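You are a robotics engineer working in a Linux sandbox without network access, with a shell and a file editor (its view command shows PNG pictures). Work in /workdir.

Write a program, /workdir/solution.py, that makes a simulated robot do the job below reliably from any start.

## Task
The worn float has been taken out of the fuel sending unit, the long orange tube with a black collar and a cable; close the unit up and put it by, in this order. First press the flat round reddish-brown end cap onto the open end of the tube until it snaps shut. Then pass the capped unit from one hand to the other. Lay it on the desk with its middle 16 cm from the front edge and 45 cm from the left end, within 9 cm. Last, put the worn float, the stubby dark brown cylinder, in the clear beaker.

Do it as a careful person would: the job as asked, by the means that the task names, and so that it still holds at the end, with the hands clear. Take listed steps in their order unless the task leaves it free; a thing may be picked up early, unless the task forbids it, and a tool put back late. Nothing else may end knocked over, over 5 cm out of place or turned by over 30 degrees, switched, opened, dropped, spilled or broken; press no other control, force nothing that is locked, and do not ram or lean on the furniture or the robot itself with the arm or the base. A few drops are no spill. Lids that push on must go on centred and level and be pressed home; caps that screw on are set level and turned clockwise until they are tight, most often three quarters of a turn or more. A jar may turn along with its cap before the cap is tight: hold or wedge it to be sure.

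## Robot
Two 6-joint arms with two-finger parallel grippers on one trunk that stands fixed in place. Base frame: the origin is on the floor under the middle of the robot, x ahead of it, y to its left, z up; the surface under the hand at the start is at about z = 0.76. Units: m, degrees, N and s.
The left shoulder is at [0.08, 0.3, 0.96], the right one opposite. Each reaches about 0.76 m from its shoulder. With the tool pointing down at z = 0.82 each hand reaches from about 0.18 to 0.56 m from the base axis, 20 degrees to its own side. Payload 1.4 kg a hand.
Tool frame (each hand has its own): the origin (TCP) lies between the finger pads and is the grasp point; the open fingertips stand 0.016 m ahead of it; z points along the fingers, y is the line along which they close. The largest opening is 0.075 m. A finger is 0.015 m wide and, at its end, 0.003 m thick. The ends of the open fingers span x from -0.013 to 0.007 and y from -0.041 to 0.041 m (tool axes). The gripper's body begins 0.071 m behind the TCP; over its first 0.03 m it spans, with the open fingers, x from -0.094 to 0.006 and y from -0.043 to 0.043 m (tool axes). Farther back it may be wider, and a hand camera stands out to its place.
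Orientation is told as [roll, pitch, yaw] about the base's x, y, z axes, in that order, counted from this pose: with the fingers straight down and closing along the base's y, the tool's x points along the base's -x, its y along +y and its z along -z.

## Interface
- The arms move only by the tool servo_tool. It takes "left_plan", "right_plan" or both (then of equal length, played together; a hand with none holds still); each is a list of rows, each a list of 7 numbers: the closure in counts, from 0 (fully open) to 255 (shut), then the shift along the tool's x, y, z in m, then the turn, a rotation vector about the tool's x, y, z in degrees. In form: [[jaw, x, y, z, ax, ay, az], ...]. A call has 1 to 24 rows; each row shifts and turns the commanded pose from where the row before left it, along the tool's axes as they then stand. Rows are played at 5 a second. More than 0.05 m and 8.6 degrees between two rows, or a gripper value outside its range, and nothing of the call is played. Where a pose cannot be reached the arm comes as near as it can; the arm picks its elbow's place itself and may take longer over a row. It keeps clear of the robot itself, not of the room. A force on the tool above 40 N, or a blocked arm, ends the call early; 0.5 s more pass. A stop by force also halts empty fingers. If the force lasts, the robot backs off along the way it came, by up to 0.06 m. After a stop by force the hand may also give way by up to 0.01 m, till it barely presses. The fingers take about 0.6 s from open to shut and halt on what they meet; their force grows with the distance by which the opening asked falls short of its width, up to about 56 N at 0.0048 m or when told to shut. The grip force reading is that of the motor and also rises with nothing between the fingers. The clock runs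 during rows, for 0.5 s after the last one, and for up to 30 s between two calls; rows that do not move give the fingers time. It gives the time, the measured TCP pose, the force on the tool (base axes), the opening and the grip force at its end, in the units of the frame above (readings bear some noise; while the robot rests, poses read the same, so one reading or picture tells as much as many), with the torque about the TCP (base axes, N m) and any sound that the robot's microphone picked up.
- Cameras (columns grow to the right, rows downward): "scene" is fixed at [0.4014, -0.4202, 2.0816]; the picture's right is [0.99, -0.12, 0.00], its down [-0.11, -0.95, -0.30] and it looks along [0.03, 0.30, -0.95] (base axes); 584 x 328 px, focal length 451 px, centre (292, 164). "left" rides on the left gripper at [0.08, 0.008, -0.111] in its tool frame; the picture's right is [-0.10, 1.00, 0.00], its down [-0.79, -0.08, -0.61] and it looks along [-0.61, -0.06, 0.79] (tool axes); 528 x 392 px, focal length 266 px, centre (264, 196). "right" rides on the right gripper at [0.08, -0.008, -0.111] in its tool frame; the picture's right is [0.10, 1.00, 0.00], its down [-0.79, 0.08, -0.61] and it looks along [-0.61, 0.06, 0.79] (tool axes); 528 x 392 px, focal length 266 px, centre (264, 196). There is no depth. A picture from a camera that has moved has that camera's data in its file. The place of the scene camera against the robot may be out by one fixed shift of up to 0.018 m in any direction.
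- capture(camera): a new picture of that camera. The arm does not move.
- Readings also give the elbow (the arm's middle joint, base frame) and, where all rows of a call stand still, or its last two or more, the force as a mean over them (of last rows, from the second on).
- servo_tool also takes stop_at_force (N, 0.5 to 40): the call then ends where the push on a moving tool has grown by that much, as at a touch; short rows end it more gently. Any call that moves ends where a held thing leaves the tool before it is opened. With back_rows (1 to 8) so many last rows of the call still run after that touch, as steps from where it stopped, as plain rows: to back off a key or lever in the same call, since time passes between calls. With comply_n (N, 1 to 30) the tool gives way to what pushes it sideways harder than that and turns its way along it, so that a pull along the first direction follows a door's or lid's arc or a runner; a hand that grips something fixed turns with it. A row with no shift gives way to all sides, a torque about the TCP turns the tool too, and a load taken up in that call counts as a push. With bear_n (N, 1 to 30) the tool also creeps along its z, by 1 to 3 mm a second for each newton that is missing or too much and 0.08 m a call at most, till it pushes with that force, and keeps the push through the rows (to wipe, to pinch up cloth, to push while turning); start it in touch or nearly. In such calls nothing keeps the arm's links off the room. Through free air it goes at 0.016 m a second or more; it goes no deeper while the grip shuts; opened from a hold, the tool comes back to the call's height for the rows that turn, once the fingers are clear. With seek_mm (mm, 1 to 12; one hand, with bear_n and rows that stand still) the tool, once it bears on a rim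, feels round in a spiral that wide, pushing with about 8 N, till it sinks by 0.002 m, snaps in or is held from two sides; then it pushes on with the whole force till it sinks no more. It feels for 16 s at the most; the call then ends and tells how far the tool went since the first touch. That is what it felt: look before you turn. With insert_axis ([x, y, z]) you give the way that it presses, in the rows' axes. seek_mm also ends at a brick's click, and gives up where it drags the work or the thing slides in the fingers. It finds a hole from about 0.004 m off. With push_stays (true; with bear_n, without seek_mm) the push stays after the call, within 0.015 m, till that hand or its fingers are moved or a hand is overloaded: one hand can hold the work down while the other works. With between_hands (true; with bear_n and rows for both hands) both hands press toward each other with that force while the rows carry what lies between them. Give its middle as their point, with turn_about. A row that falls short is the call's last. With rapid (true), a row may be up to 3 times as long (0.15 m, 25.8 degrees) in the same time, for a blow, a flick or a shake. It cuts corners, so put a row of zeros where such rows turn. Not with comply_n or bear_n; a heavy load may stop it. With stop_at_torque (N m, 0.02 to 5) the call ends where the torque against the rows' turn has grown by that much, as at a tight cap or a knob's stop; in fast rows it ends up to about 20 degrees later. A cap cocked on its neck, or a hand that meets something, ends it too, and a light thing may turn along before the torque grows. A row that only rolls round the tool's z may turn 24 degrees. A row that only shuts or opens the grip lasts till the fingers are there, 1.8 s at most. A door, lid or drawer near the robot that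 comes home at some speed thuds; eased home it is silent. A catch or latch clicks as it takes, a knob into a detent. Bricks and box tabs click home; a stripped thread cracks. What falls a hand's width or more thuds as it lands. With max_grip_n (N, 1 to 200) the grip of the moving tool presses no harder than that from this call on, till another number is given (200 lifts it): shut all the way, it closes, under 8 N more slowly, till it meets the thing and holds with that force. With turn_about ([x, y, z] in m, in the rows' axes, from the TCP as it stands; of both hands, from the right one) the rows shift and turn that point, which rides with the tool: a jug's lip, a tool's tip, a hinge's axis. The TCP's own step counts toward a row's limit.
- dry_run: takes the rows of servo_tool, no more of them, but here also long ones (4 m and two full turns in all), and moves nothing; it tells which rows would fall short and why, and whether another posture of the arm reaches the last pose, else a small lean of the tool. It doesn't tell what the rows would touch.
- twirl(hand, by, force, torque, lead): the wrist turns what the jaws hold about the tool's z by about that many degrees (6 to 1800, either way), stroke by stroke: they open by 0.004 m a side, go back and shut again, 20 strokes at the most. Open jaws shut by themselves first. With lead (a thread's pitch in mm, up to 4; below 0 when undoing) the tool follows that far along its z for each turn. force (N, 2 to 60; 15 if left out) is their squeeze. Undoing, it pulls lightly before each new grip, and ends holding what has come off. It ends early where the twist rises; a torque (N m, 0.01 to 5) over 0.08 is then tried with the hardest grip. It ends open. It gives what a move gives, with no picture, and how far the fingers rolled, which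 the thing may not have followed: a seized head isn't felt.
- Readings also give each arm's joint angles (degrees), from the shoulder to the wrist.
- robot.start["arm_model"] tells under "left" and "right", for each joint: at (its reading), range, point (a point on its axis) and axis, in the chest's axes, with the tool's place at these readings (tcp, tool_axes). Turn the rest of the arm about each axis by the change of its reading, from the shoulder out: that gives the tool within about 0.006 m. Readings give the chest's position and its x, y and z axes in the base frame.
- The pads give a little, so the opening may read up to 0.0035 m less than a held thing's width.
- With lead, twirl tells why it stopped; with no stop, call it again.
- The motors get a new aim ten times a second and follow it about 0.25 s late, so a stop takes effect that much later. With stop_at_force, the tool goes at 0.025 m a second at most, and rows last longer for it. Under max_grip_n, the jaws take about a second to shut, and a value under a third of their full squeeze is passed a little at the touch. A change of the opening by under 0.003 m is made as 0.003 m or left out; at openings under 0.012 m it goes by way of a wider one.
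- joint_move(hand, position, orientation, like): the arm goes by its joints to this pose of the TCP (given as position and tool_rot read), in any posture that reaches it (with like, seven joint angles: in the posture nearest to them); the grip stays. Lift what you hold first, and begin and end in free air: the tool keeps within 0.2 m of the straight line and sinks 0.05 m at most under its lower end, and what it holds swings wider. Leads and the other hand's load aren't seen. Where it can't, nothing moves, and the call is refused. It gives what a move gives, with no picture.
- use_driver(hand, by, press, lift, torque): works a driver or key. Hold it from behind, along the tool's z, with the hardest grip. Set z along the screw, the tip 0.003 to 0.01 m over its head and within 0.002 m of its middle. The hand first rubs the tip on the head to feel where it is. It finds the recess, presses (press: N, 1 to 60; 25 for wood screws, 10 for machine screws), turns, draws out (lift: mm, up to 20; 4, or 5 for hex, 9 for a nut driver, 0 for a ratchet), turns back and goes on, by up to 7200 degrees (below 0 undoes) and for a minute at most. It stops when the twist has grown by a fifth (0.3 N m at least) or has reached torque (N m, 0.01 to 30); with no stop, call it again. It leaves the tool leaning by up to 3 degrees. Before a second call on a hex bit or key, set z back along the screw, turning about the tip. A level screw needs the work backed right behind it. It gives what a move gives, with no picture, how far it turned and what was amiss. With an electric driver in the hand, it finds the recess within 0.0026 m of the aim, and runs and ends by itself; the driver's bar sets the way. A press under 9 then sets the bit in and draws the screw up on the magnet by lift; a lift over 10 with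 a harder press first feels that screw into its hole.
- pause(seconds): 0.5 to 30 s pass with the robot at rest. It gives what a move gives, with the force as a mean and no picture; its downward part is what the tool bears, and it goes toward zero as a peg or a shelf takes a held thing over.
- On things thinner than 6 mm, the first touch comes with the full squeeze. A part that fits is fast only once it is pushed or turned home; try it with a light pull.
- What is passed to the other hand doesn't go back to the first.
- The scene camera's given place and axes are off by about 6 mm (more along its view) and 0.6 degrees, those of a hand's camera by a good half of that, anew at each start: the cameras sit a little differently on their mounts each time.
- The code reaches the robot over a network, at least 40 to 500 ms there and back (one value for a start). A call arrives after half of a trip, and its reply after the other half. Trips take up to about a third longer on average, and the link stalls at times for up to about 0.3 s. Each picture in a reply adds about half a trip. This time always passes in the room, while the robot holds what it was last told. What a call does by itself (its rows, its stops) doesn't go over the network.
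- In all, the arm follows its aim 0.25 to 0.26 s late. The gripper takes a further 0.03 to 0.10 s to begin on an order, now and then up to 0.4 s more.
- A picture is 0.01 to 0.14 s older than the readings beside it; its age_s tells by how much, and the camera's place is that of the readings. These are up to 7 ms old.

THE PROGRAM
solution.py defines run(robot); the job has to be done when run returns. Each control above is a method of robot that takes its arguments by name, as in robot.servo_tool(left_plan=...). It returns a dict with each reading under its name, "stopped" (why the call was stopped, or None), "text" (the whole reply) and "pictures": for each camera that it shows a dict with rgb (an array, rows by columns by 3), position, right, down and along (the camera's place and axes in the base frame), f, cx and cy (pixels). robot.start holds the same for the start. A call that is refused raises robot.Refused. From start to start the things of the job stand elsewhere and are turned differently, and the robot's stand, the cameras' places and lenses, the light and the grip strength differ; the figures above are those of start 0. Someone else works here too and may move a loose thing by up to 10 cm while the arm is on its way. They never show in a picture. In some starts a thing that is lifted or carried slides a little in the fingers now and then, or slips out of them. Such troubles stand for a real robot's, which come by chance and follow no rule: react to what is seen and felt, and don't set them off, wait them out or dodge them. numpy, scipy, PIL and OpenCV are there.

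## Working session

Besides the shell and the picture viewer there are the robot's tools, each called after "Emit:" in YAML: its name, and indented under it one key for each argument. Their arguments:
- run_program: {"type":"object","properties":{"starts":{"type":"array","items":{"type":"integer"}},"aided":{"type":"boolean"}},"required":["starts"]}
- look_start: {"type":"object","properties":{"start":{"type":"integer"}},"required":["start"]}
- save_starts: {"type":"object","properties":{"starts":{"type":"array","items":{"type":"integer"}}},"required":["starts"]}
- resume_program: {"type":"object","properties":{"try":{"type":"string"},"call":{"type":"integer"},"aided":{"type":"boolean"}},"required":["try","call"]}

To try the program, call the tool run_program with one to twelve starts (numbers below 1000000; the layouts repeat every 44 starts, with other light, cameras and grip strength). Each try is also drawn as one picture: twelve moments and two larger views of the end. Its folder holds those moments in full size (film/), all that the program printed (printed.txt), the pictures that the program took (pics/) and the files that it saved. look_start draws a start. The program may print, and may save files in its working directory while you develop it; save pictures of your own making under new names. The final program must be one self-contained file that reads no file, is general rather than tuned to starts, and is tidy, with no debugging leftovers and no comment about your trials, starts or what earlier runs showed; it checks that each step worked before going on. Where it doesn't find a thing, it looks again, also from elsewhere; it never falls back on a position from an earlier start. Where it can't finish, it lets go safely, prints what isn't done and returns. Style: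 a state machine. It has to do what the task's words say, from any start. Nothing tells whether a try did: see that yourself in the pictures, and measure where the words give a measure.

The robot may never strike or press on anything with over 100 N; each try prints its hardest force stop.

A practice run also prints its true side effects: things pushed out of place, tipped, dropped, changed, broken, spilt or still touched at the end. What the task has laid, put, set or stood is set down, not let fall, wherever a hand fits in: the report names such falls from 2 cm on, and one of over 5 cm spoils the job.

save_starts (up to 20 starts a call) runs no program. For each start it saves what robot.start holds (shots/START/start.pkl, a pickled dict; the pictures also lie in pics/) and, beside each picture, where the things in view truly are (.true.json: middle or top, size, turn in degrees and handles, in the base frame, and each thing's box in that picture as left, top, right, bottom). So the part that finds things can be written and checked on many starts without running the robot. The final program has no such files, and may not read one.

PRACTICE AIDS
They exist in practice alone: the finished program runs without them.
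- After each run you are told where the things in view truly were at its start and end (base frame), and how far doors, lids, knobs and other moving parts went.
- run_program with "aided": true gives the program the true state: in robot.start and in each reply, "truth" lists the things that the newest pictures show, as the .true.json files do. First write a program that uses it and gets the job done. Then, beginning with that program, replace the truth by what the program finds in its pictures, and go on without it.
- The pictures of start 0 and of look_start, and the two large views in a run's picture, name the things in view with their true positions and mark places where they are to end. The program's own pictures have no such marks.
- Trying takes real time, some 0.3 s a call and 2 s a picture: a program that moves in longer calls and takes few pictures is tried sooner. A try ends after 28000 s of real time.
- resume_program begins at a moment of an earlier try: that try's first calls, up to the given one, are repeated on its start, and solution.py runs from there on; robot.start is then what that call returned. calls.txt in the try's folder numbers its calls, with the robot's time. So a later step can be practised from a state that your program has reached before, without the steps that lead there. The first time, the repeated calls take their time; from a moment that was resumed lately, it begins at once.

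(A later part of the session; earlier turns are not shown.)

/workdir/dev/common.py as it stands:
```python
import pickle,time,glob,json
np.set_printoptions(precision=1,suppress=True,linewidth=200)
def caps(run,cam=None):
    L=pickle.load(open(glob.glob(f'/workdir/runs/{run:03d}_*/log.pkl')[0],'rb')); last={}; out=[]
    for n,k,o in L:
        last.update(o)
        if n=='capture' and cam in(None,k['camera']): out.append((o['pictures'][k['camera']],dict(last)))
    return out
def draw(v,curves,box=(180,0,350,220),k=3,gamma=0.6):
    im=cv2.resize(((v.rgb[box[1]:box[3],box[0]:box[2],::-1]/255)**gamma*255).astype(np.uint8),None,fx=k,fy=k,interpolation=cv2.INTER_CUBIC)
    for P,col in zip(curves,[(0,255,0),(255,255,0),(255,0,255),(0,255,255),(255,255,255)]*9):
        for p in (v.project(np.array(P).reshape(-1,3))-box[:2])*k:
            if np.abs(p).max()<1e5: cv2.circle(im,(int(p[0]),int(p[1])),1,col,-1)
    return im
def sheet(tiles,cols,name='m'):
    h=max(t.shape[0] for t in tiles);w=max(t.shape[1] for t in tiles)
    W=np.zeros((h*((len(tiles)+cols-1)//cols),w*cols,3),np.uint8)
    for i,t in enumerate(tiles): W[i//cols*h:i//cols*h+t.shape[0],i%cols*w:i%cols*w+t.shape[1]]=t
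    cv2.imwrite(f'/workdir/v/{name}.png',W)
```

```bash
cd /workdir && cat src/e_job.py
```

```text
# ---------------------------------------------------------------- the desk

TIPS = np.array([-0.002, 0.0, FINGERTIP_Z])
TUBE_SEAT = np.array([0.0, 0.0, -0.005])
TRAVEL_Z = 0.93


def cheapest(options, possible, what):
    """The first of the (cost, option) pairs, by cost, that is possible."""
    for _, option in sorted(options, key=lambda pair: pair[0]):
        if possible(option):
            return option
    raise OutOfReach(f"no pose is within reach {what}")


def from_above(arm, anchor):
    """Ways to bring a point of the hand onto a thing's top, or astride the float if that lies on its side.
    Each way is a cost and a function from the thing's sighting to the hand's pose."""
    def way(swing, lean):
        def pose(seen):
            if seen.axis[2] > -0.5:
                return Pose.placing(anchor, seen.at(FLOAT.shape.length / 2) + 0.004 * UP, tool_axes(seen.axis, lean))
            return Pose.placing(anchor, seen.face, tool_axes(heading(arm.outward(seen.face) + swing), lean))
        return pose
    return [(abs(swing) / 90 + abs(lean - 21) / 12, way(swing, lean))
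            for swing in range(-90, 91, 15) for lean in (10, 21, 30, 40, 50)]


def astride(arm):
    """Ways to grip the unit where it balances."""
    def way(lean, roll):
        return lambda seen: Pose.placing(TUBE_SEAT, seen.at(BALANCE), tool_axes(-seen.axis, lean, roll * arm.sign))
    return [(abs(lean - 12) / 5 + abs(roll - 6) / 10, way(lean, roll))
            for lean in (0, 6, 12, 17, 22, 26) for roll in (-10, 0, 6, 12, 25, 35, 45)]


def holding_unit(held, depth, point, forward, roll):
    """The pose of a hand that brings the tube, `depth` from its collar, to a point, the collar lying `forward`."""
    return Pose.placing(held.at(depth), point, tool_axes(forward, -np.degrees(np.arcsin(held.axis[2])), roll))


def taking_over(tube, depth):
    """The pose in which the right hand grips the tube from the side."""
    return Pose.placing(TUBE_SEAT, tube.at(depth), tool_axes(-tube.axis, 22, -67))


def capping(held, mouth, gap):
    """The pose of a hand that holds the cap square before the tube's mouth."""
    axes = tool_axes(heading(azimuth_of(mouth.axis)), 78)
    return Pose.placing(held.at(CAP.shape.length), mouth.at(-gap), turn_between(axes @ held.axis, mouth.axis) @ axes)


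def travel(arm, goal, height=TRAVEL_Z, pace=1.0):
    """Up, across and down."""
    def raised(pose):
        return pose.shifted(UP * max(height - pose.position[2], 0))
    arm.move(raised(arm.aim), raised(goal), goal, pace=pace)


def aside(arm, swing, reach, height, lean):
    """A pose that is swung by so many degrees to the arm's own side."""
    way = heading(swing * arm.sign)
    return Pose(arm.shoulder + reach * way + height * UP, tool_axes(way, lean))


class Desk:
    """What is known of the desk and of the things on it, and how the arms get to them."""

    def __init__(self, rig):
        self.rig = rig
        self.frame = None
        self.places = {}
        self.misses = collections.Counter()

    @property
    def goal(self):
        return self.frame.to_room([GOAL_FROM_LEFT, GOAL_FROM_FRONT, 0])

    def park(self, *arms):
        """Swing arms out of the scene camera's view of the desk."""
        ways = {}
        for arm in arms:
            reach = across(arm.aim.position - arm.shoulder, UP)
            unfold = UP * max(0.95 - arm.aim.position[2], 0) + unit(reach) * max(0.27 - np.linalg.norm(reach), 0)
            ways[arm] = arm.aim.shifted(unfold), aside(arm, 55, 0.28, 0.96, 0)
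            if np.linalg.norm(reach) < 0.2:
                arm.swing_to(ways[arm][0])
        self.rig.move(ways)

    def wide_views(self, arm):
        """Views of the desk: the scene camera's, then the hand's from several places."""
        self.park(arm)
        yield self.rig.look()
        for swing in (30, 5, -20, -45, 55):
            arm.move(aside(arm, swing, 0.33, 1.02, 15), rest=1)
            yield arm.look()

    def find_corner(self):
        """Set the desk's frame: its origin is the front left corner, x runs along the front edge and y inward."""
        front = None
        for view in self.wide_views(self.rig.left):
            plan = Plan(view, view.origin + 0.3 * view.axes[:, 2], DESK_Z, min(view.origin[2] - DESK_Z, 1.1), 0.004)
            front = front or find_edge(plan, np.arange(-70, 70, 0.5))
            if front:
                inward, offset = front
                depth = plan.points @ inward - offset
                end = find_edge(plan, [azimuth_of(inward) - 90], (depth > 0) & (depth < 0.7))
                if end:
                    corner = inward * offset + end[0] * end[1] + DESK_Z * UP
                    self.frame = Pose(corner, np.column_stack([end[0], inward, UP]))
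                    return
        raise Setback("the desk's front left corner is not to be seen")

    def guesses(self, view, thing):
        """Where on the near part of the desk a view seems to show a thing, the likeliest place first."""
        return [guess for guess in thing.guesses(view, self.frame.to_room([0.55, 0.0, 0]), 0.5)
                if -0.03 < self.frame.to_tool(guess.face)[1] < 0.4]

    def scan(self, *things):
        """Note where the scene camera shows these things, near where they were last. Gives those that it shows."""
        view, shown = self.rig.look(), {}
        for thing in things:
            for guess in self.guesses(view, thing):
                taken = any(np.linalg.norm(guess.face - other.face) < 0.035 for other in shown.values())
                if not taken and np.linalg.norm(guess.face - self.places.get(thing, guess).face) < 0.14:
                    shown.setdefault(thing, guess)
        [note('scan', thing.name, guess) for thing, guess in shown.items()]  #D
        self.places.update(shown)
        return shown

    def tightness(self, points, margin, *ignored):
        """By how much points come nearer than a margin to the things on the desk."""
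        worst = 0.0
        for thing, seen in self.places.items():
            tops, radius = thing.posts(seen)
            for top in tops if thing not in ignored else ():
                gaps = np.maximum(np.linalg.norm((points - top)[:, :2], axis=1) - radius, points[:, 2] - top[2])
                worst = max(worst, margin - gaps.min())
        return worst

    def hints(self, arm, thing):
        if thing in self.places:
            yield self.places[thing]
        for view in self.wide_views(arm):
            yield from self.guesses(view, thing)[:2]

    def best_way(self, arm, thing, ways, gap):
        """The cheapest way to a thing that is within reach and keeps clear of the others."""
        seen, body, options = self.places[thing], hand_points(arm.opening), []
        if thing is FLOAT and self.tightness(seen.face[None], 0, FLOAT, UNIT) > 0:
            raise OutOfReach("the fingers do not fit between the float and the beaker")
        for cost, way in ways:
            swept = np.vstack([way(seen).backed_off(step).to_room(body) for step in np.linspace(0, gap, 8)])
            options.append((cost + 150 * self.tightness(swept, 0.02, thing), way))
        return cheapest(options, lambda way: arm.reaches(way(seen), way(seen).backed_off(gap)), "of the " + thing.name)

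    def look_at(self, arm, thing):
        """Look at a thing from the hand. Gives how far it is from where it was thought to be, or None if unseen."""
        found = thing.find(arm.masked(arm.look()), self.places[thing])
        note('close', thing.name, found, found and (found.face - self.places[thing].face) * 1e3)  #D
        if found is None:
            return None
        before, self.places[thing] = self.places[thing], found
        return np.linalg.norm(found.face - before.face) if found.axis @ before.axis > 0.9 else np.inf

    def follow(self, arm, thing, ways, gaps):
        """Go toward a thing along the fingers, looking anew at each gap, and begin again if it has moved."""
        for _ in range(5):
            way = self.best_way(arm, thing, ways, gaps[0])
            travel(arm, way(self.places[thing]).backed_off(gaps[0]))
            for gap in gaps:
                if gap != gaps[0]:
                    arm.settle(way(self.places[thing]).backed_off(gap), 0.004, 2)
                moved = self.look_at(arm, thing)
                if moved is None and gap == gaps[0]:
                    return None
                if moved is None or moved > 0.01 + 0.2 * gap:
                    arm.move(arm.aim.backed_off(gaps[0] - gap))
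                    break
            else:
                return way
        return None

    def close_in(self, arm, thing, ways, gaps):
        """Bring a hand close to a thing, searching for it if need be. Gives the way that was taken."""
        for self.places[thing] in self.hints(arm, thing):
            with contextlib.suppress(OutOfReach):
                way = self.follow(arm, thing, ways, gaps)
                if way:
                    return way
        self.places.pop(thing, None)
        self.misses[arm, thing] += 1
        raise Setback(f"the {thing.name} is nowhere within the {arm.side} hand's reach")


# ---------------------------------------------------------------- the job

MOST_SETBACKS = 7
# How far above the mouth the cap is aimed, for each try at pressing it on.
CAP_LIFTS = (0.001, 0.0025, 0.0, 0.004, 0.001, -0.002)
STEPS = {"cap": "press the cap onto the tube", "pass": "pass the unit to the other hand",
         "lay": "lay the unit at its place", "float": "put the float in the beaker"}


class Job:
    """The state machine: each state does one step, checks it, and gives the next state."""

    def __init__(self, robot):
        self.rig = Rig(robot)
        self.left, self.right = self.rig.left, self.rig.right
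        self.desk = Desk(self.rig)
        self.done = set()
        self.mouth = None
        self.cap_lifts = itertools.cycle(CAP_LIFTS)
        self.resting = {}

    # -------- helpers

    def see_load(self, arm, shift, lean, least_support):
        """Look how a thing lies in the hand, as it may have slid or swivelled between the pads. Gives the view."""
        arm.check_load()
        view, pads = arm.look(), -arm.held.face @ arm.held.axis
        found = arm.load.shape.fit(view, arm.held.in_room(arm.pose), shift, shift, lean, pivot=max(pads, 0))
        note(arm.load.name, 'in', arm.side, arm.opening, found.in_tool(arm.pose), 'was', arm.held)  #D
        if found.support > least_support:
            arm.held = found.in_tool(arm.pose)
        return view

    def pick_up(self, arm, thing, *squeezes):
        arm.grip(thing, self.desk.places[thing], *squeezes)
        self.resting[arm] = arm.pose
        arm.weight = thing.weight
        arm.move(arm.aim.shifted(0.028 * UP), pace=0.4)
        arm.check_load()
        if arm.force[2] < -18:
            self.rig.ease({arm: 0})
            arm.open(arm.opening + 0.014)
            raise Setback(f"the {thing.name} is stuck fast and would have to be forced", self.give_up)
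        del self.desk.places[thing]

    def set_down(self, arm):
        """Lower what a hand holds until the desk bears it, let go and draw back."""
        thing = arm.load
        arm.settle(self.resting[arm].shifted(0.015 * UP), 0.004, 2, pace=0.4)
        slack = arm.pose.position[2] - arm.aim.position[2]
        for _ in range(12):
            arm.move(arm.aim.shifted(-0.006 * UP), pace=0.2)
            note('lower', (arm.pose.position - self.resting[arm].position) * 1e3, arm.pose.position[2] - arm.aim.position[2] - slack, self.rig.reading[arm.side + '_contact_force'])  #D
            if arm.pose.position[2] - arm.aim.position[2] - slack > 0.009 + 0.002 * arm.weight:
                break
        self.rig.ease({arm: 0})
        self.desk.places[thing] = arm.held.in_room(arm.pose)
        arm.open(arm.opening + 0.014)
        arm.move(arm.aim.backed_off(0.14), pace=0.6)

    def put_back(self, arm):
        """Set a hand's load down where it came from, and clear the way."""
        if arm.holds(arm.load):
            arm.weight = arm.load.weight
            travel(arm, self.resting[arm].shifted(0.05 * UP), pace=0.6)
            self.set_down(arm)
            self.desk.park(arm)

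    def float_arms(self):
        """Both arms, the better one for the float first: it has missed less, has the float, or is nearer."""
        spots = [self.desk.places[thing].face for thing in (FLOAT, BEAKER) if thing in self.desk.places]
        return sorted((self.right, self.left), key=lambda arm: (
            self.desk.misses[arm, FLOAT] + self.desk.misses[arm, BEAKER], arm.load is not FLOAT,
            max((np.linalg.norm(spot - arm.shoulder) for spot in spots), default=0)))

    def see_mouth(self, doubt, lean):
        """Look at the cap and at the mouth beyond it. Gives how far the mouth was off, or None if unseen."""
        arm = self.right
        view = arm.masked(self.see_load(arm, 0.002, 2, 0.7))
        found = MOUTH.centred_on_hole(view, MOUTH.fit(view, self.mouth, doubt, doubt, lean))
        mouth_note(self, found)  #D
        if found.support < 0.75:
            return None
        before, self.mouth = self.mouth, found
        return np.linalg.norm(found.face - before.face)

    def unit_is_at_goal(self):
        return np.linalg.norm((self.desk.places[UNIT].at(MIDDLE) - self.desk.goal)[:2]) < GOAL_RADIUS - 0.015

    # -------- states

    def survey(self):
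        for arm in (self.left, self.right):
            arm.calibrate()
        self.desk.park(self.left, self.right)
        self.desk.find_corner()
        self.desk.park(self.left)
        self.desk.scan(UNIT, CAP, FLOAT, BEAKER)
        note('goal', self.desk.goal)  #D
        return self.place_beaker

    def place_beaker(self):
        """The hands have to keep clear of the beaker, so look closer if the scene camera shows it only faintly."""
        if BEAKER not in self.desk.places or self.desk.places[BEAKER].support < 0.92:
            with contextlib.suppress(Setback):
                self.desk.close_in(self.right, BEAKER, from_above(self.right, TIPS), (0.11,))
            self.desk.park(self.right)
        return self.choose_step

    def choose_step(self):
        if self.desk.frame is None:
            return self.survey
        if "cap" not in self.done and self.right.load is not CAP:
            return self.take_cap
        if "lay" not in self.done and UNIT not in (self.left.load, self.right.load):
            return self.take_unit
        for step, state in (("cap", self.brace_unit), ("pass", self.offer_unit), ("lay", self.lay_unit)):
            if step not in self.done:
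                return state
        if "float" not in self.done:
            return self.put_float if self.float_arms()[0].load is FLOAT else self.take_float
        return None

    def recover(self):
        """Find out what each hand still holds, and draw the hands back, the empty ones first and all the way."""
        if self.right.load is CAP and "snap" in self.rig.heard:
            return self.check_cap
        if self.left.holds(UNIT) and self.right.load is UNIT:
            self.right.open()
        for arm in sorted((self.right, self.left), key=lambda arm: arm.holds(arm.load)):
            arm.push = np.zeros(3)
            arm.move(arm.pose, rest=2)
            if arm.jaw == 255 and not arm.holds(arm.load):
                arm.open(arm.opening + 0.008)
            arm.move(arm.aim.backed_off(0.05 if arm.load else 0.1), pace=0.4)
            if not arm.load:
                self.desk.park(arm)
        if self.right.load is UNIT:
            self.done.add("pass")
        return self.choose_step

    def take_cap(self):
        arm = self.right
        self.put_back(self.left)
        arm.open(0.064)
        way = self.desk.close_in(arm, CAP, from_above(arm, TIPS), (0.14, 0.06, 0.018))
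        arm.settle(way(self.desk.places[CAP]), 0.0015)
        arm.move(arm.aim.shifted(-0.012 * UP), pace=0.15)
        self.pick_up(arm, CAP, 20, 200)
        arm.move(arm.aim.backed_off(0.1))
        self.see_load(arm, 0.003, 4, 0.6)
        travel(arm, aside(arm, 10, 0.38, TRAVEL_Z, 21))
        self.desk.scan(UNIT, FLOAT, BEAKER)
        return self.choose_step

    def take_unit(self):
        arm = self.right if "pass" in self.done else self.left
        arm.open()
        way = self.desk.close_in(arm, UNIT, astride(arm), (0.15, 0.07, 0.03))
        arm.settle(way(self.desk.places[UNIT]), 0.002, 3, pace=0.3)
        self.pick_up(arm, UNIT, 20, 200)
        arm.move(arm.aim.shifted(0.09 * UP), pace=0.5)
        self.see_load(arm, 0.003, 3, 0.4)
        return self.choose_step

    def brace_unit(self):
        """Tilt the unit, mouth up, and rest its other end on the desk, so that it stands firm against the push."""
        left, right, options = self.left, self.right, []
        for x, y, swing in itertools.product(np.arange(-0.12, 0.07, 0.03), np.arange(-0.06, 0.16, 0.03), (0, 12, 24)):
            mouth = Sighting(np.array([0.38 + x, 0.075 + y, DESK_Z + 0.216]), heading(60 + swing, -33))
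            pose = holding_unit(left.held, BALANCE, mouth.at(TUBE_LENGTH - BALANCE), heading(60 + swing, -41), 10)
            foot = self.desk.frame.to_tool(mouth.at(UNIT_LENGTH))
            if 0.05 < foot[0] < 0.38 and 0.05 < foot[1] < 0.3:
                tightness = self.desk.tightness(mouth.at(np.linspace(0, UNIT_LENGTH, 12)), 0.07)
                options.append((np.hypot(x, y) + swing / 400 + 3 * tightness, (pose, mouth)))
        braced, self.mouth = cheapest(options, lambda option: left.reaches(option[0]) and right.reaches(
            *(capping(right.held, option[1], gap) for gap in (-0.02, 0.07))), "for pressing the cap on")
        note('brace', self.mouth)  #D
        left.weight = UNIT.weight
        left.move(braced.shifted(0.05 * UP), pace=0.6)
        self.rig.bear({left: (0, 0)}, 2)
        left.settle(braced, 0.004, 2, pace=0.3)
        left.check_load()
        staged = capping(right.held, self.mouth, 0.07)
        travel(right, staged.shifted(0.1 * heading(azimuth_of(self.mouth.axis) - 110)), staged.position[2])
        return self.line_up_cap

    def line_up_cap(self):
        """Bring the cap before the mouth, judging both in the same pictures."""
        arm = self.right
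        for way in (0 * UP, UP, np.cross(self.mouth.axis, UP), np.cross(UP, self.mouth.axis)):
            arm.settle(capping(arm.held, self.mouth, 0.07).shifted(0.025 * way), 0.0045, 2)
            if self.see_mouth(0.018, 5.5) is not None:
                break
        else:
            raise Setback("the tube's mouth is not to be seen")
        for _ in range(4):
            arm.settle(capping(arm.held, self.mouth, 0.03), 0.0025, 5)
            moved = self.see_mouth(0.006, 3)
            if moved is not None and moved < 0.005:
                return self.centre_cap
        raise Setback("the tube's mouth does not keep still")

    def centre_cap(self):
        """Lead the cap into the mouth, trimming its place on the way until the picture shows it centred."""
        arm, axis, lift = self.right, self.mouth.axis, next(self.cap_lifts) * UP
        leftward = unit(np.cross(UP, axis))
        arm.settle(capping(arm.held, self.mouth, 0.014).shifted(lift))
        for gap, looks in ((0.005, 6), (0.002, 3)):
            arm.settle(capping(arm.held, self.mouth, gap).shifted(lift), 0.0012)
            for _ in range(looks):
                found = TUBE_END.tracked(arm.masked(arm.look()), self.mouth)
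                mouth_note(self, found)  #D
                if found.support > 0.6:
                    self.mouth = Sighting(found.face, axis)
                goal = capping(arm.held, self.mouth, gap).position + lift
                miss = across(goal - arm.pose.position, axis)
                if abs(miss @ leftward) < 0.0007 and np.linalg.norm(miss) < 0.0016:
                    break
                arm.trim(goal, axis)
        return self.press_cap

    def press_cap(self):
        """Press with both hands against each other, harder and harder, until the snap is heard."""
        left, right = self.left, self.right
        start = right.pose.position
        note('trimmed', 0.004, np.zeros(3))  #D
        for force in range(3, 34, 3):
            push = force * self.mouth.axis
            self.rig.bear({left: (-push, 0), right: (push + 0.06 * force * UP, 0)}, 3)
            force == 6 and right.look()  #D
            note('push', force, left.pose.position * 1e3, right.pose.position * 1e3, self.rig.heard)  #D
            skidded = np.linalg.norm(across(right.pose.position - start, self.mouth.axis)) > 0.012
            if skidded or "snap" in self.rig.heard:
                break
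        right.look()  #D
        self.rig.ease({left: 0, right: 0})
        if "snap" not in self.rig.heard:
            right.move(right.aim.shifted(-0.04 * self.mouth.axis), pace=0.3)
            raise Setback("the cap did not snap shut", self.line_up_cap)
        return self.check_cap

    def check_cap(self):
        """Let the cap go, and see that the tube's mouth no longer shows."""
        arm = self.right
        cap = arm.held.in_room(arm.pose)
        self.done.add("cap")
        self.rig.heard = ""
        arm.open()
        arm.move(arm.aim.shifted(-0.06 * self.mouth.axis), pace=0.5)
        view = arm.look()
        capped, bare = CAP.shape.fit(view, cap, 0.008, 0.008, 5), MOUTH.fit(view, self.mouth, 0.008, 0.008, 5)
        note('capped', capped, bare)  #D
        arm.move(arm.aim.shifted(0.12 * heading(azimuth_of(self.mouth.axis) - 130)))
        if bare.support > max(capped.support + 0.1, 0.8):
            self.done.remove("cap")
            raise Setback("the cap did not stay on the tube")
        return self.choose_step

    def offer_unit(self):
        """Hold the unit level before the right hand, with the left hand rolled out of its way."""
        left, right, options = self.left, self.right, []
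        self.see_load(left, 0.003, 4, 0.4)
        for x, y, swing in itertools.product(np.arange(-0.12, 0.05, 0.04), np.arange(0, 0.25, 0.04), (0, -15, 15, 30)):
            forward, seat = heading(10 + swing), np.array([0.46 + x, 0.07 + y, 0.96])
            tube = Sighting(seat + BALANCE * forward, -forward)
            trespass = max(self.desk.frame.to_tool(tube.face)[0] - GOAL_FROM_LEFT, 0)
            options.append((np.hypot(x, y) + abs(swing) / 300 + 3 * trespass,
                            (holding_unit(left.held, BALANCE, seat, forward, 45), taking_over(tube, BALANCE + 0.05))))
        giving, taking = cheapest(options, lambda poses: left.reaches(poses[0]) and right.reaches(
            poses[1].backed_off(-0.02), poses[1].backed_off(0.1)), "for passing the unit")
        note('pass', giving.position, taking.position)  #D
        right.open()
        travel(right, taking.backed_off(0.17))
        self.rig.bear({left: (0, UNIT.weight)}, 2)
        left.move(left.aim.shifted(0.05 * UP), giving, pace=0.6)
        return self.take_over

    def take_over(self):
        """Grip the tube beside the left hand. A grip that is narrower than the left one's has caught only its edge."""
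        left, right = self.left, self.right
        self.see_load(left, 0.003, 4, 0.4)
        tube, width = left.held.in_room(left.pose), left.opening
        depth = (left.pose.position - tube.face) @ tube.axis + 0.05
        for gap, doubt, lean in ((0.09, 0.012, 4), (0.045, 0.004, 1.5)):
            right.settle(taking_over(tube, depth).backed_off(gap), 0.004, 2)
            found = UNIT.shape.fit(right.look(), tube, doubt, doubt, lean, pivot=depth)
            note('unit by right', gap, found, (found.face - tube.face) * 1e3)  #D
            if found.support < 0.35 or np.linalg.norm(across(found.at(depth) - tube.face, tube.axis)) > 3.5 * doubt:
                raise Setback("the right hand does not see the unit")
            tube = found
        right.settle(taking_over(tube, depth), 0.002, 3, pace=0.5)
        right.grip(UNIT, tube, 20, 200)
        note('openings', width, left.opening, right.opening)  #D
        if right.opening < width - 0.001:
            raise Setback("the right hand has no sure hold of the unit")
        self.resting[right] = right.pose.shifted((UNIT.level - tube.face[2]) * UP)
        return self.give_over

    def give_over(self):
        left, right = self.left, self.right
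        self.rig.ease({left: 0, right: UNIT.weight})
        left.open()
        left.move(left.aim.backed_off(0.1), pace=0.5)
        right.check_load()
        self.done.add("pass")
        self.desk.park(left)
        return self.choose_step

    def lay_unit(self):
        """Lay it collar first, a little left of the goal: let go, it may roll to the right onto its heavy side."""
        arm, frame, options = self.right, self.desk.frame, []
        body, along = hand_points(0.058), np.linspace(-0.5, 0.5, 12)[:, None] * UNIT_LENGTH
        for x, y, swing, roll in itertools.product((-0.04, -0.025, 0, 0.025, 0.045), (-0.02, 0, 0.02),
                                                   range(-60, 51, 10), (-12, -25, -35, -45)):
            middle = frame.to_room([GOAL_FROM_LEFT + x, GOAL_FROM_FRONT + y, 0.031])
            forward = heading(azimuth_of(frame.axes[:, 1]) + swing, -3)
            hand = holding_unit(arm.held, MIDDLE, middle, forward, roll).to_room(body)
            tube_and_cable = middle + along * forward + 0.03 * frame.axes[:, 0]
            tightness = self.desk.tightness(hand, 0.03) + self.desk.tightness(tube_and_cable, 0.08) / 2
            options.append((np.hypot(x + 0.025, y) + abs(swing - 10) / 800 + abs(roll + 25) / 600 + 4 * tightness,
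                            (middle, forward, roll)))
        lying = cheapest(options, lambda lying: arm.reaches(holding_unit(arm.held, MIDDLE, *lying)),
                         "for laying the unit down")
        note('lay', frame.to_tool(lying[0]), azimuth_of(lying[1]), lying[2])  #D
        self.resting[arm] = holding_unit(arm.held, MIDDLE, *lying)
        arm.move(self.resting[arm].shifted(0.13 * UP), self.resting[arm].shifted(0.05 * UP), pace=0.6)
        self.see_load(arm, 0.002, 3, 0.6)
        self.resting[arm] = holding_unit(arm.held, MIDDLE, *lying)
        self.set_down(arm)
        return self.check_unit

    def check_unit(self):
        """See that the unit lies at its place; if the scene camera leaves doubt, look from the hand."""
        self.done.discard("lay")
        self.desk.park(self.right, self.left)
        if UNIT not in self.desk.scan(UNIT, FLOAT, BEAKER) or not self.unit_is_at_goal():
            self.desk.close_in(self.right, UNIT, astride(self.right), (0.15,))
            if not self.unit_is_at_goal():
                raise Setback("the unit does not lie at its place", self.take_unit)
            self.desk.park(self.right)
        note('laid', (self.desk.places[UNIT].at(MIDDLE) - self.desk.goal) * 1e3)  #D
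        self.done.add("lay")
        return self.choose_step

    def take_float(self):
        arm, other = self.float_arms()
        self.put_back(other)
        arm.open(0.052)
        way = self.desk.close_in(arm, FLOAT, from_above(arm, TIPS + [0.003, 0, 0]), (0.14, 0.06, 0.018))
        arm.settle(way(self.desk.places[FLOAT]).shifted(-0.009 * UP), 0.0015, 5)
        self.pick_up(arm, FLOAT, 30)
        arm.move(arm.aim.backed_off(0.1))
        self.see_load(arm, 0.002, 4, 0.6)
        return self.choose_step

    def put_float(self):
        """Reach into the beaker as far as the fingers fit, and let go."""
        arm = self.float_arms()[0]
        way = self.desk.close_in(arm, BEAKER, from_above(arm, TIPS), (0.11, 0.05))
        over = way(self.desk.places[BEAKER])
        arm.settle(over.shifted(0.035 * UP), 0.003, 2)
        for height in (0.005, 0.04):
            arm.settle(over.shifted(height * UP), 0.002, 3, pace=0.4)
            moved = self.desk.look_at(arm, BEAKER)
            if moved is not None:
                break
        if moved is None or moved > 0.015:
            raise Setback("the beaker is not under the float")
        over = way(self.desk.places[BEAKER])
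        arm.settle(over.shifted(-0.006 * UP), 0.0015, 4, pace=0.4)
        arm.settle(over.shifted(-0.017 * UP), 0.002, 2, pace=0.2)
        arm.open(2 * FLOAT.radius + 0.005)
        arm.move(arm.aim.shifted(0.035 * UP), pace=0.3)
        for gap in (0.05, 0.1):
            arm.move(over.backed_off(gap))
            if BEAKER.shows_float(arm.look(), self.desk.places[BEAKER]):
                self.done.add("float")
                return self.check_unit
        raise Setback("the float is not to be seen in the beaker")

    def give_up(self):
        """Put down whatever is held and clear the hands."""
        for arm in sorted((self.right, self.left), key=lambda arm: arm.load is not None):
            with contextlib.suppress(Setback):
                self.put_back(arm)
            with contextlib.suppress(Setback):
                arm.open(arm.opening + 0.008)
                self.desk.park(arm)


def run(robot):
    job = Job(robot)
    state, setbacks = job.survey, collections.Counter()
    while state:
        TAG[0] = state.__name__; state == job.choose_step or note('STATE', state.__name__)  #D
        try:
            state = state()
        except Setback as setback:
            print(f"{state.__name__}: {setback.reason}")
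            note('SETBACK', setback.reason)  #D
            setbacks[state] += 1
            state = job.give_up if setbacks[state] > MOST_SETBACKS else setback.next_state or job.recover
    for step, words in STEPS.items():
        if step not in job.done:
            print("Not done:", words)
```

```bash
cd /workdir && cat src/d_finders.py; cat src/y_debug.py; cat dev/lib.py
```

```text
# ---------------------------------------------------------------- finding things

def likeness(tone, tint, spread):
    return np.exp(-0.5 * (((tone - tint) / spread) ** 2).sum(-1))


class Plan:
    """A view redrawn from straight above, as if all that it shows lay at one height."""

    def __init__(self, view, middle, height, extent, cell=0.002):
        steps = np.arange(-extent, extent, cell)
        grid = np.meshgrid(middle[0] + steps, middle[1] + steps, [height], indexing="ij")
        self.points, self.cell = np.concatenate(grid, -1), cell
        self.tone = view.tone_at(self.points)
        self.seen = view.sees(self.points)

    def woodiness(self):
        """1 on the desk, also where the light glares on it, and 0 beside it."""
        return np.clip(np.maximum((self.tone[..., 1] + 0.26) / 0.12, (self.tone[..., 0] - 0.5) / 0.2), 0, 1)

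    def mean_within(self, values, reach):
        disc = cv2.getStructuringElement(cv2.MORPH_ELLIPSE, (2 * int(reach / self.cell) + 1,) * 2)
        return cv2.filter2D(values, -1, disc / disc.sum())

    def blobs(self, values, radius):
        return self.mean_within(values, 0.85 * radius) - 1.2 * self.mean_within(values, 2.6 * radius)

    def rings(self, radius):
        brightness = np.where(self.seen, self.tone[..., 0], np.nan).astype(np.float32)
        brightness = cv2.GaussianBlur(brightness, (0, 0), 0.7)
        total = 0
        for way in circle(np.zeros(3), 1, count=28)[:, :2]:
            inner, on, outer = (np.roll(brightness, np.round(way * (radius / self.cell + step)).astype(int), (0, 1))
                                for step in (-3, 0, 3))
            dip = np.fmax(np.minimum(inner, outer) - on, 0)
            total += dip / (dip + 0.03) / 28
        return total

    def peaks(self, score, least, count):
        """The best places, as (score, point)."""
        tops = (score == ndimage.maximum_filter(score, int(0.04 / self.cell))) & (score > least)
        return sorted(zip(score[tops], self.points[tops]), key=lambda peak: -peak[0])[:count]


class Tube(Cylinder):
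    """The unit's tube, placed by where it leaves the black collar."""

    def colour_score(self, view, face, axis):
        def blackness(points):
            return np.clip((-view.tone_at(points)[..., 1] - 0.1) / 0.2, 0, 1)

        side = unit(np.cross(axis, view.origin - face))
        near = np.cross(side, axis)
        ways = np.array([np.cos(angle) * near + np.sin(angle) * side for angle in (-0.7, 0, 0.7)])
        collar, tube = face - 0.004 * axis + 0.03 * ways, face + 0.014 * axis + TUBE_RADIUS * ways
        return 0.15 * (blackness(collar) - blackness(tube)).mean(0)


class Mouth(Cylinder):
    """The tube's open end: a reddish rim round a darker hole."""

    def colour_score(self, view, face, axis):
        spokes = unit(np.cross(axis[:, None], circle(np.zeros(3), 1, axis[0], 10)))
        hole, rim, _ = tones = [view.tone_at(face[:, None] + radius * spokes) for radius in (0.0165, 0.0204, 0.026)]
        red = [np.clip((tone[..., 1] + 0.38) / 0.15, 0, 1) for tone in tones]
        return 0.1 * (2 * np.clip((rim - hole)[..., 0] / 0.25, -1, 1) + red[0] + red[1] - red[2]).mean(-1)

    def centred_on_hole(self, view, found):
        """Highlights shift the outer edges, so the distance is taken from the edge of the hole alone."""
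        spokes = circle(np.zeros(3), BORE_RADIUS, found.axis, 96)
        offset, support = refine(view, lambda shift: (found.face + shift[..., None, :] + spokes,
                                                    np.cross(found.axis, spokes)), np.zeros(3), [0.008] * 3)
        return found._replace(face=found.face + offset) if support > 0.85 and np.linalg.norm(offset) < 0.008 else found


class TubeEnd(Cylinder):
    """What shows of the tube's open end when the cap hides the hole."""

    def tracked(self, view, guess):
        """Where it is when it can only have strayed a little, and mostly sideways."""
        left = unit(np.cross(UP, guess.axis))
        ways, spread = np.array([left, np.cross(guess.axis, left)]), [0.003, 0.001, 0.015, 0.01]

        def placed(params):
            return guess.face + params[..., :2] @ ways, unit(guess.axis + params[..., 2:] @ ways)

        def curves_of(params):
            return self.outline(view.origin, *placed(params))

        params = search(lambda trials, blur: view.edge_score(curves_of(trials), blur), spread, 1500)
        params, support = refine(view, curves_of, params, spread)
        return Sighting(*placed(params), support)


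class Thing:
    """A thing of the job. `guesses` tells roughly where a view shows it; `confirm` fits its outline to a guess.
    `level` is the height of its face when it rests on the desk."""

    weight = 0.0

    def find(self, view, expected):
        """Its sighting in a close view, or None. Away from where it is expected it has to show more clearly."""
        def merit(found):
            astray = np.linalg.norm(found.face - expected.face) > 0.035
            return (found.support - 0.13 * astray) * (abs(found.face[2] - self.level) < 0.035)

        best = self.confirm(view, expected)
        if merit(best) < self.least_support + 0.2:
            guesses = self.guesses(view, expected.face, 0.17)
            best = max([best] + [self.confirm(view, guess) for guess in guesses], key=merit)
        return best if merit(best) > self.least_support else None

    def posts(self, seen):
        """Upright cylinders that stand for it as an obstacle: the middles of their tops, and their radius."""
        return [seen.face], self.radius


class Solid(Thing):
    """A short cylinder of one tint."""

    least_support = 0.62

    def __init__(self, name, shape, tint):
        self.name, self.shape, self.tint = name, shape, np.array(tint)
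        self.level, self.radius = DESK_Z + shape.length, shape.radius + shape.flare * shape.length

    def guesses(self, view, middle, extent):
        plan = Plan(view, middle, self.level, extent, 0.0016)
        tinted = likeness(plan.tone, self.tint, (0.7, 0.11, 0.11)) * plan.seen
        blobs = plan.blobs(tinted, self.shape.radius)
        cells = blobs > max(np.sort(blobs, None)[-6000], 0)
        blur = round(max(0.6, 0.0012 * view.focal / np.linalg.norm(middle - view.origin)), 1)
        score = 0.35 * plan.mean_within(tinted, 0.85 * self.radius) + 0.2 * cv2.blur(plan.woodiness(), (41, 41))
        if cells.any():
            outlines = self.shape.outline(view.origin, plan.points[cells], np.tile(-UP, (cells.sum(), 1)))
            score[cells] += view.edge_score(outlines, blur)
        return [Sighting(point, -UP, merit) for merit, point in plan.peaks(score, 0.7, 4)]

    def confirm(self, view, guess):
        distance = np.linalg.norm(guess.face - view.origin)
        found = self.shape.fit(view, Sighting(guess.face, -UP), 0.003 + self.shape.length / 6, 0.07 * distance, 4, 2)
        return found._replace(support=(found.support - self.off_colour(view, found.face)) * (found.axis[2] < -0.98))

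    def off_colour(self, view, middle):
        tint = np.median(view.tone_at(circle(middle, 0.65 * self.shape.radius)), 0)
        return 0.18 * (np.abs(tint - self.tint)[1:] > (0.13, 0.2)).any()


class Float(Solid):
    """The float, which may also lie on its side; its face is then the end that is toward the camera."""

    def confirm(self, view, guess):
        half = self.shape.length / 2
        middle, trials = guess.at(half), []
        standing = super().confirm(view, Sighting(middle + half * UP, -UP))
        if standing.support > 0.8:
            return standing
        for swing in range(-75, 76, 30):
            axis = heading(azimuth_of(middle - view.origin) + swing)
            found = self.shape.fit(view, Sighting(middle - half * axis, axis), 0.007, 0.012, 10, 1, half)
            edge_on = found.axis @ unit(found.face - view.origin) < 0.25
            support = found.support - self.off_colour(view, found.at(half)) - 0.14 * edge_on
            trials.append(found._replace(support=support * (abs(found.axis[2]) < 0.2)))
        lying = max(trials, key=lambda trial: trial.support)
        return lying if lying.support > max(standing.support + 0.08, 0.7) else standing


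class Beaker(Thing):
    """The clear beaker, told by the thin dark line of its rim and by its greyish foot."""

    name, level, radius, least_support = "beaker", DESK_Z + 0.094, 0.0342, 0.52
    tint, foot_radius, foot_depth = (-0.03, -0.155, -0.26), 0.029, 0.087

    def guesses(self, view, middle, extent):
        rim, foot = (Plan(view, middle, self.level - depth, extent) for depth in (0, self.foot_depth))
        rings = np.max([rim.rings(self.radius * scale) for scale in (0.88, 0.94, 1, 1.06, 1.12)], 0)
        grey = foot.blobs(likeness(foot.tone, self.tint, (0.25, 0.06, 0.1)) * foot.seen, self.foot_radius)
        score = 0.5 * rings + 0.35 * ndimage.maximum_filter(grey, 7) + 0.2 * cv2.blur(rim.woodiness(), (51, 51))
        cells, spokes = score > max(np.sort(score, None)[-8000], 0.3), circle(np.zeros(3), 1, count=40)
        if cells.any():
            tops, tangents = rim.points[cells][:, None], np.cross(UP, spokes)
            score[cells] += (0.5 * view.line_score((tops + self.radius * spokes, tangents), 0.9)
                             + 0.7 * view.edge_score((tops - 0.089 * UP + 0.031 * spokes, tangents), 0.7))
        return [Sighting(point, -UP, merit) for merit, point in rim.peaks(score, 0.65, 4)]

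    def confirm(self, view, guess):
        ways, ring = basis(unit(guess.face - view.origin)), circle(np.zeros(3), 1, count=64)

        def placed(params):
            return guess.face + params[..., :3] @ ways, unit(params[..., 3:] @ np.eye(3)[:2] - UP)

        def rim_and_foot(params, blur):
            face, axis = (part[..., None, :] for part in placed(params))
            spokes = unit(np.cross(axis, ring))
            foot = view.tone_at(face + self.foot_depth * axis + 0.85 * self.foot_radius * spokes[..., ::4, :])
            return (view.line_score((face + self.radius * spokes, np.cross(axis, spokes)), blur),
                    0.3 * likeness(foot, self.tint, (0.3, 0.08, 0.13)).mean(-1))

        spread = [0.005, 0.005, 0.06 * np.linalg.norm(guess.face - view.origin), 0.06, 0.06]
        params = search(lambda trials, blur: sum(rim_and_foot(trials, blur)), spread, 6000)
        rim, foot = rim_and_foot(params, 1.0)
        rim /= max(view.sees(circle(placed(params)[0], self.radius)).mean() + 0.1, 0.65)
        return Sighting(*placed(params), (rim + foot) * (rim > 0.31 and foot > 0.17))

    def shows_float(self, view, seen):
        """Whether a dark grey patch as large as the float shows over its foot."""
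        middle = seen.at(self.foot_depth - FLOAT.radius)
        plan = Plan(view, middle, middle[2], self.foot_radius)
        grey = cv2.blur(likeness(plan.tone, (-0.25, -0.33, -0.4), (0.4, 0.07, 0.13)) * plan.seen, (11, 11))
        return grey[np.linalg.norm(plan.points - middle, axis=-1) < 0.022].max() > 0.5


class Unit(Thing):
    """The sending unit. Its face is where the tube leaves the collar, and its axis runs from there to the mouth."""

    name, level, radius, least_support, weight = "unit", DESK_Z + COLLAR_RADIUS, TUBE_RADIUS, 0.65, 3.2
    shape = Tube(TUBE_RADIUS, TUBE_LENGTH, [(TUBE_RADIUS, 0, 30, 0.42), (COLLAR_RADIUS, 0.005, 48, 0.7)], 60)

    def guesses(self, view, middle, extent):
        plan = Plan(view, middle, DESK_Z + 0.04, extent + 0.05, 0.003)
        black = likeness(plan.tone, (-0.7, -0.42, -0.45), (0.6, 0.14, 0.22)) * plan.seen
        axes = np.array([heading(azimuth, -3) for azimuth in np.arange(0, 360, 1.5)])
        starts = 0.033 * axes + np.linspace(-0.009, 0.009, 7)[:, None, None] * np.cross(UP, axes)
        trials = []
        for darkness, collar in plan.peaks(plan.blobs(black, 0.033), 0.15, 8):
            body = view.tone_at(collar + axes[:, None] * np.linspace(0.05, 0.28, 12)[:, None])
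            score = view.edge_score(self.shape.outline(view.origin, collar + starts, axes), 1.5)
            score = score * (body[..., 1] > -0.25).mean(-1) + 0.2 * darkness
            offset, way = np.unravel_index(score.argmax(), score.shape)
            trials.append(Sighting(collar + starts[offset, way], axes[way], score.max()))
        if not trials:
            return []
        best = max(trials, key=lambda trial: trial.support)
        if np.linalg.norm(best.face - view.origin) > 0.7:
            found = self.shape.fit(view, best, 0.006, 0.001, 1.0, 1)
        else:
            found = self.shape.fit(view, Sighting(best.at(0.02), best.axis), 0.014, 0.025, 4)
        return [found] if found.support > 0.35 else []

    def confirm(self, view, guess):
        doubt = 0.035 * np.linalg.norm(guess.face - view.origin)
        return self.shape.fit(view, guess, doubt, doubt, 4)

    def posts(self, seen):
        return seen.at(np.arange(-0.09, TUBE_LENGTH, 0.03)) + 0.03 * UP, 0.03


CAP = Solid("cap", Cylinder(0.0202, 0.0098, [(0.0202, 0, 48, 1), (0.0039, -0.0008, 12, 1)], 3, flare=0.21),
            (0.05, -0.07, -0.3))
FLOAT = Float("float", Cylinder(0.016, 0.03, [(0.016, 0, 48, 1)], 12), (-0.15, -0.265, -0.355))
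BEAKER, UNIT = Beaker(), Unit()
MOUTH = Mouth(TUBE_RADIUS, 0.10, [(TUBE_RADIUS, 0, 20, 1), (BORE_RADIUS, 0, 72, 1)], 26, far_end=False)
TUBE_END = TubeEnd(TUBE_RADIUS, 0.10, [(TUBE_RADIUS, 0, 30, 0.35)], 26, far_end=False)


def find_edge(plan, azimuths, within=True):
    """The strongest straight edge of the desk whose inward side faces one of these ways: (inward, offset) or None."""
    wood = cv2.GaussianBlur(plan.woodiness(), (0, 0), 1.5)
    slope = np.stack(np.gradient(wood), -1)
    used = ndimage.binary_erosion(plan.seen, iterations=4) & (np.linalg.norm(slope, axis=-1) > 0.02) & within
    slope, points = slope[used], plan.points[used]
    best, longest = None, 0.15
    for inward in map(heading, azimuths):
        votes = np.maximum(slope @ inward[:2] - 2 * np.abs(slope @ [inward[1], -inward[0]]), 0)
        counts, offsets = np.histogram(points @ inward, np.arange(-1.5, 1.5, plan.cell), weights=votes)
        lengths = np.convolve(counts, [0.5, 0.9, 1, 1.1, 1, 0.9, 0.5], "same") * plan.cell
        if lengths.max() > longest:
            best, longest = (inward, offsets[lengths.argmax()] + plan.cell / 2), lengths.max()
    return best




import pickle
np.set_printoptions(precision=4,suppress=True,linewidth=200)
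LOG=[]; NOTES=[]; TAG=['']; RIG=[]
def fmt(x):
    if isinstance(x,Sighting): return f'<{(x.face*1e3).round(1)} {x.axis.round(3)} {x.support:.2f}>'
    return str(x.round(3) if isinstance(x,np.ndarray) and np.abs(x).max()<1.3 else x.round(1) if isinstance(x,np.ndarray) else round(x,4) if isinstance(x,float) else x)
def note(*a): NOTES.append(' '.join((f'[{len(LOG)-1}] '+' '.join(map(fmt,a))).split()))
def truth(o):
    t=o.get('truth') or []; t=t['things'] if isinstance(t,dict) else t
    return {x['name']:x for x in t}
class Spy:
    def __init__(s,r): s.r=r; s.start=r.start; s.Refused=r.Refused; LOG.append(('start',{},r.start,''))
    def __getattr__(s,n):
        def f(**k):
            o=getattr(s.r,n)(**k); LOG.append((n,k,o,TAG[0]))
            x=[l for l in o['text'].splitlines() if not l.startswith(('left_','right_','chest','clock','left joints','right joints','taken','stops so far'))]
            if x: note('TEXT',x)
            return o
        return f
_run=run
def run(robot):
    try: _run(Spy(robot))
    finally: pickle.dump(LOG,open('log.pkl','wb')); pickle.dump(FITS,open('fits.pkl','wb')); open('notes.txt','w').write('\n'.join(NOTES)+'\n')
FITS=[]
_fit=Cylinder.fit
def _spy_fit(self,view,guess,*a,**k):
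    f=_fit(self,view,guess,*a,**k)
    name='CAP' if self is CAP.shape else 'FLOAT' if self is FLOAT.shape else 'MOUTH' if self is MOUTH else 'TUBE'
    FITS.append((len(LOG)-1,name,view.project(self.outline(view.origin,f.face,f.axis)[0]),tuple(f),tuple(guess),a,view.clear.astype(bool)))
    return f
Cylinder.fit=_spy_fit

def mouth_note(self,found):
    arm=self.right; cap = arm.held.in_room(arm.pose); F = np.array([unit(np.cross(arm.pose.axes[:, 1], cap.axis)), arm.pose.axes[:, 1], cap.axis])
    note('mouth', found, 'moved', (F @ (found.face - self.mouth.face) * 1e3).round(1), 'off', (F @ (found.face - cap.at(CAP.shape.length)) * 1e3).round(1), np.degrees(F @ found.axis)[:2].round(1))
import os
for _f in ('a_geometry','b_robot','c_vision','d_finders'):
    if os.path.exists(f'/workdir/src/{_f}.py'): exec(compile(open(f'/workdir/src/{_f}.py').read(),_f,'exec'))
exec(open('/workdir/dev/common.py').read())
np.set_printoptions(precision=3,suppress=True,linewidth=200)
def truth(o):
    t=o.get('truth') or []; t=t['things'] if isinstance(t,dict) else t
    return {x['name']:x for x in t}
def pose_of(o,side):
    return Pose(o[side+'_position'],Rotation.from_euler('xyz',o[side+'_tool_rot'],degrees=True).as_matrix()@FINGERS_DOWN)
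def shot(s):
    o=pickle.load(open(f'/workdir/shots/{s}/start.pkl','rb')); T={}
    for f in glob.glob(f'/workdir/shots/{s}/pics/*.true.json')+glob.glob(f'/workdir/shots/{s}/*.true.json'): T.update(truth({'truth':json.load(open(f))}))
    return o,T
def views(path):
    L=pickle.load(open(glob.glob(f'/workdir/runs/{path}/log.pkl')[0],'rb')); last={}; T={}
    for i,(n,k,o,t) in enumerate(L):
        last.update(o); T.update(truth(o))
        if n=='capture':
            c=k['camera']; v=View(o['pictures'][c]); v.tag=t; v.cam=c; v.T=dict(T); v.call=i; v.reading=dict(last); v.picture=o['pictures'][c]
            if c!='scene': v.pose=pose_of(last,c); v.opening=last[c+'_grip_width']; v.hide_hand(v.pose,v.opening)
            yield v
def mounts(path):
    o=pickle.load(open(glob.glob(f'/workdir/runs/{path}/log.pkl')[0],'rb'))[0][2]
    return {c:measure_mount(View(o['pictures'][c]),pose_of(o,c),o[c+'_grip_width'])[0] for c in('left','right')}
def cviews(path):
    m=mounts(path)
    for v in views(path):
        if v.cam!='scene': v.origin-=v.pose.axes@m[v.cam]
        yield v
def fits(path,name):
    F=pickle.load(open(glob.glob(f'/workdir/runs/{path}/fits.pkl')[0],'rb')); V={v.call:v for v in cviews(path)}
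    for f in F:
        if f[1]==name and f[0] in V:
            v=V[f[0]]; v.clear=f[6].astype(np.float32); v.tensors={}
            yield v,Sighting(*f[3]),Sighting(*f[4]),f[5]
```

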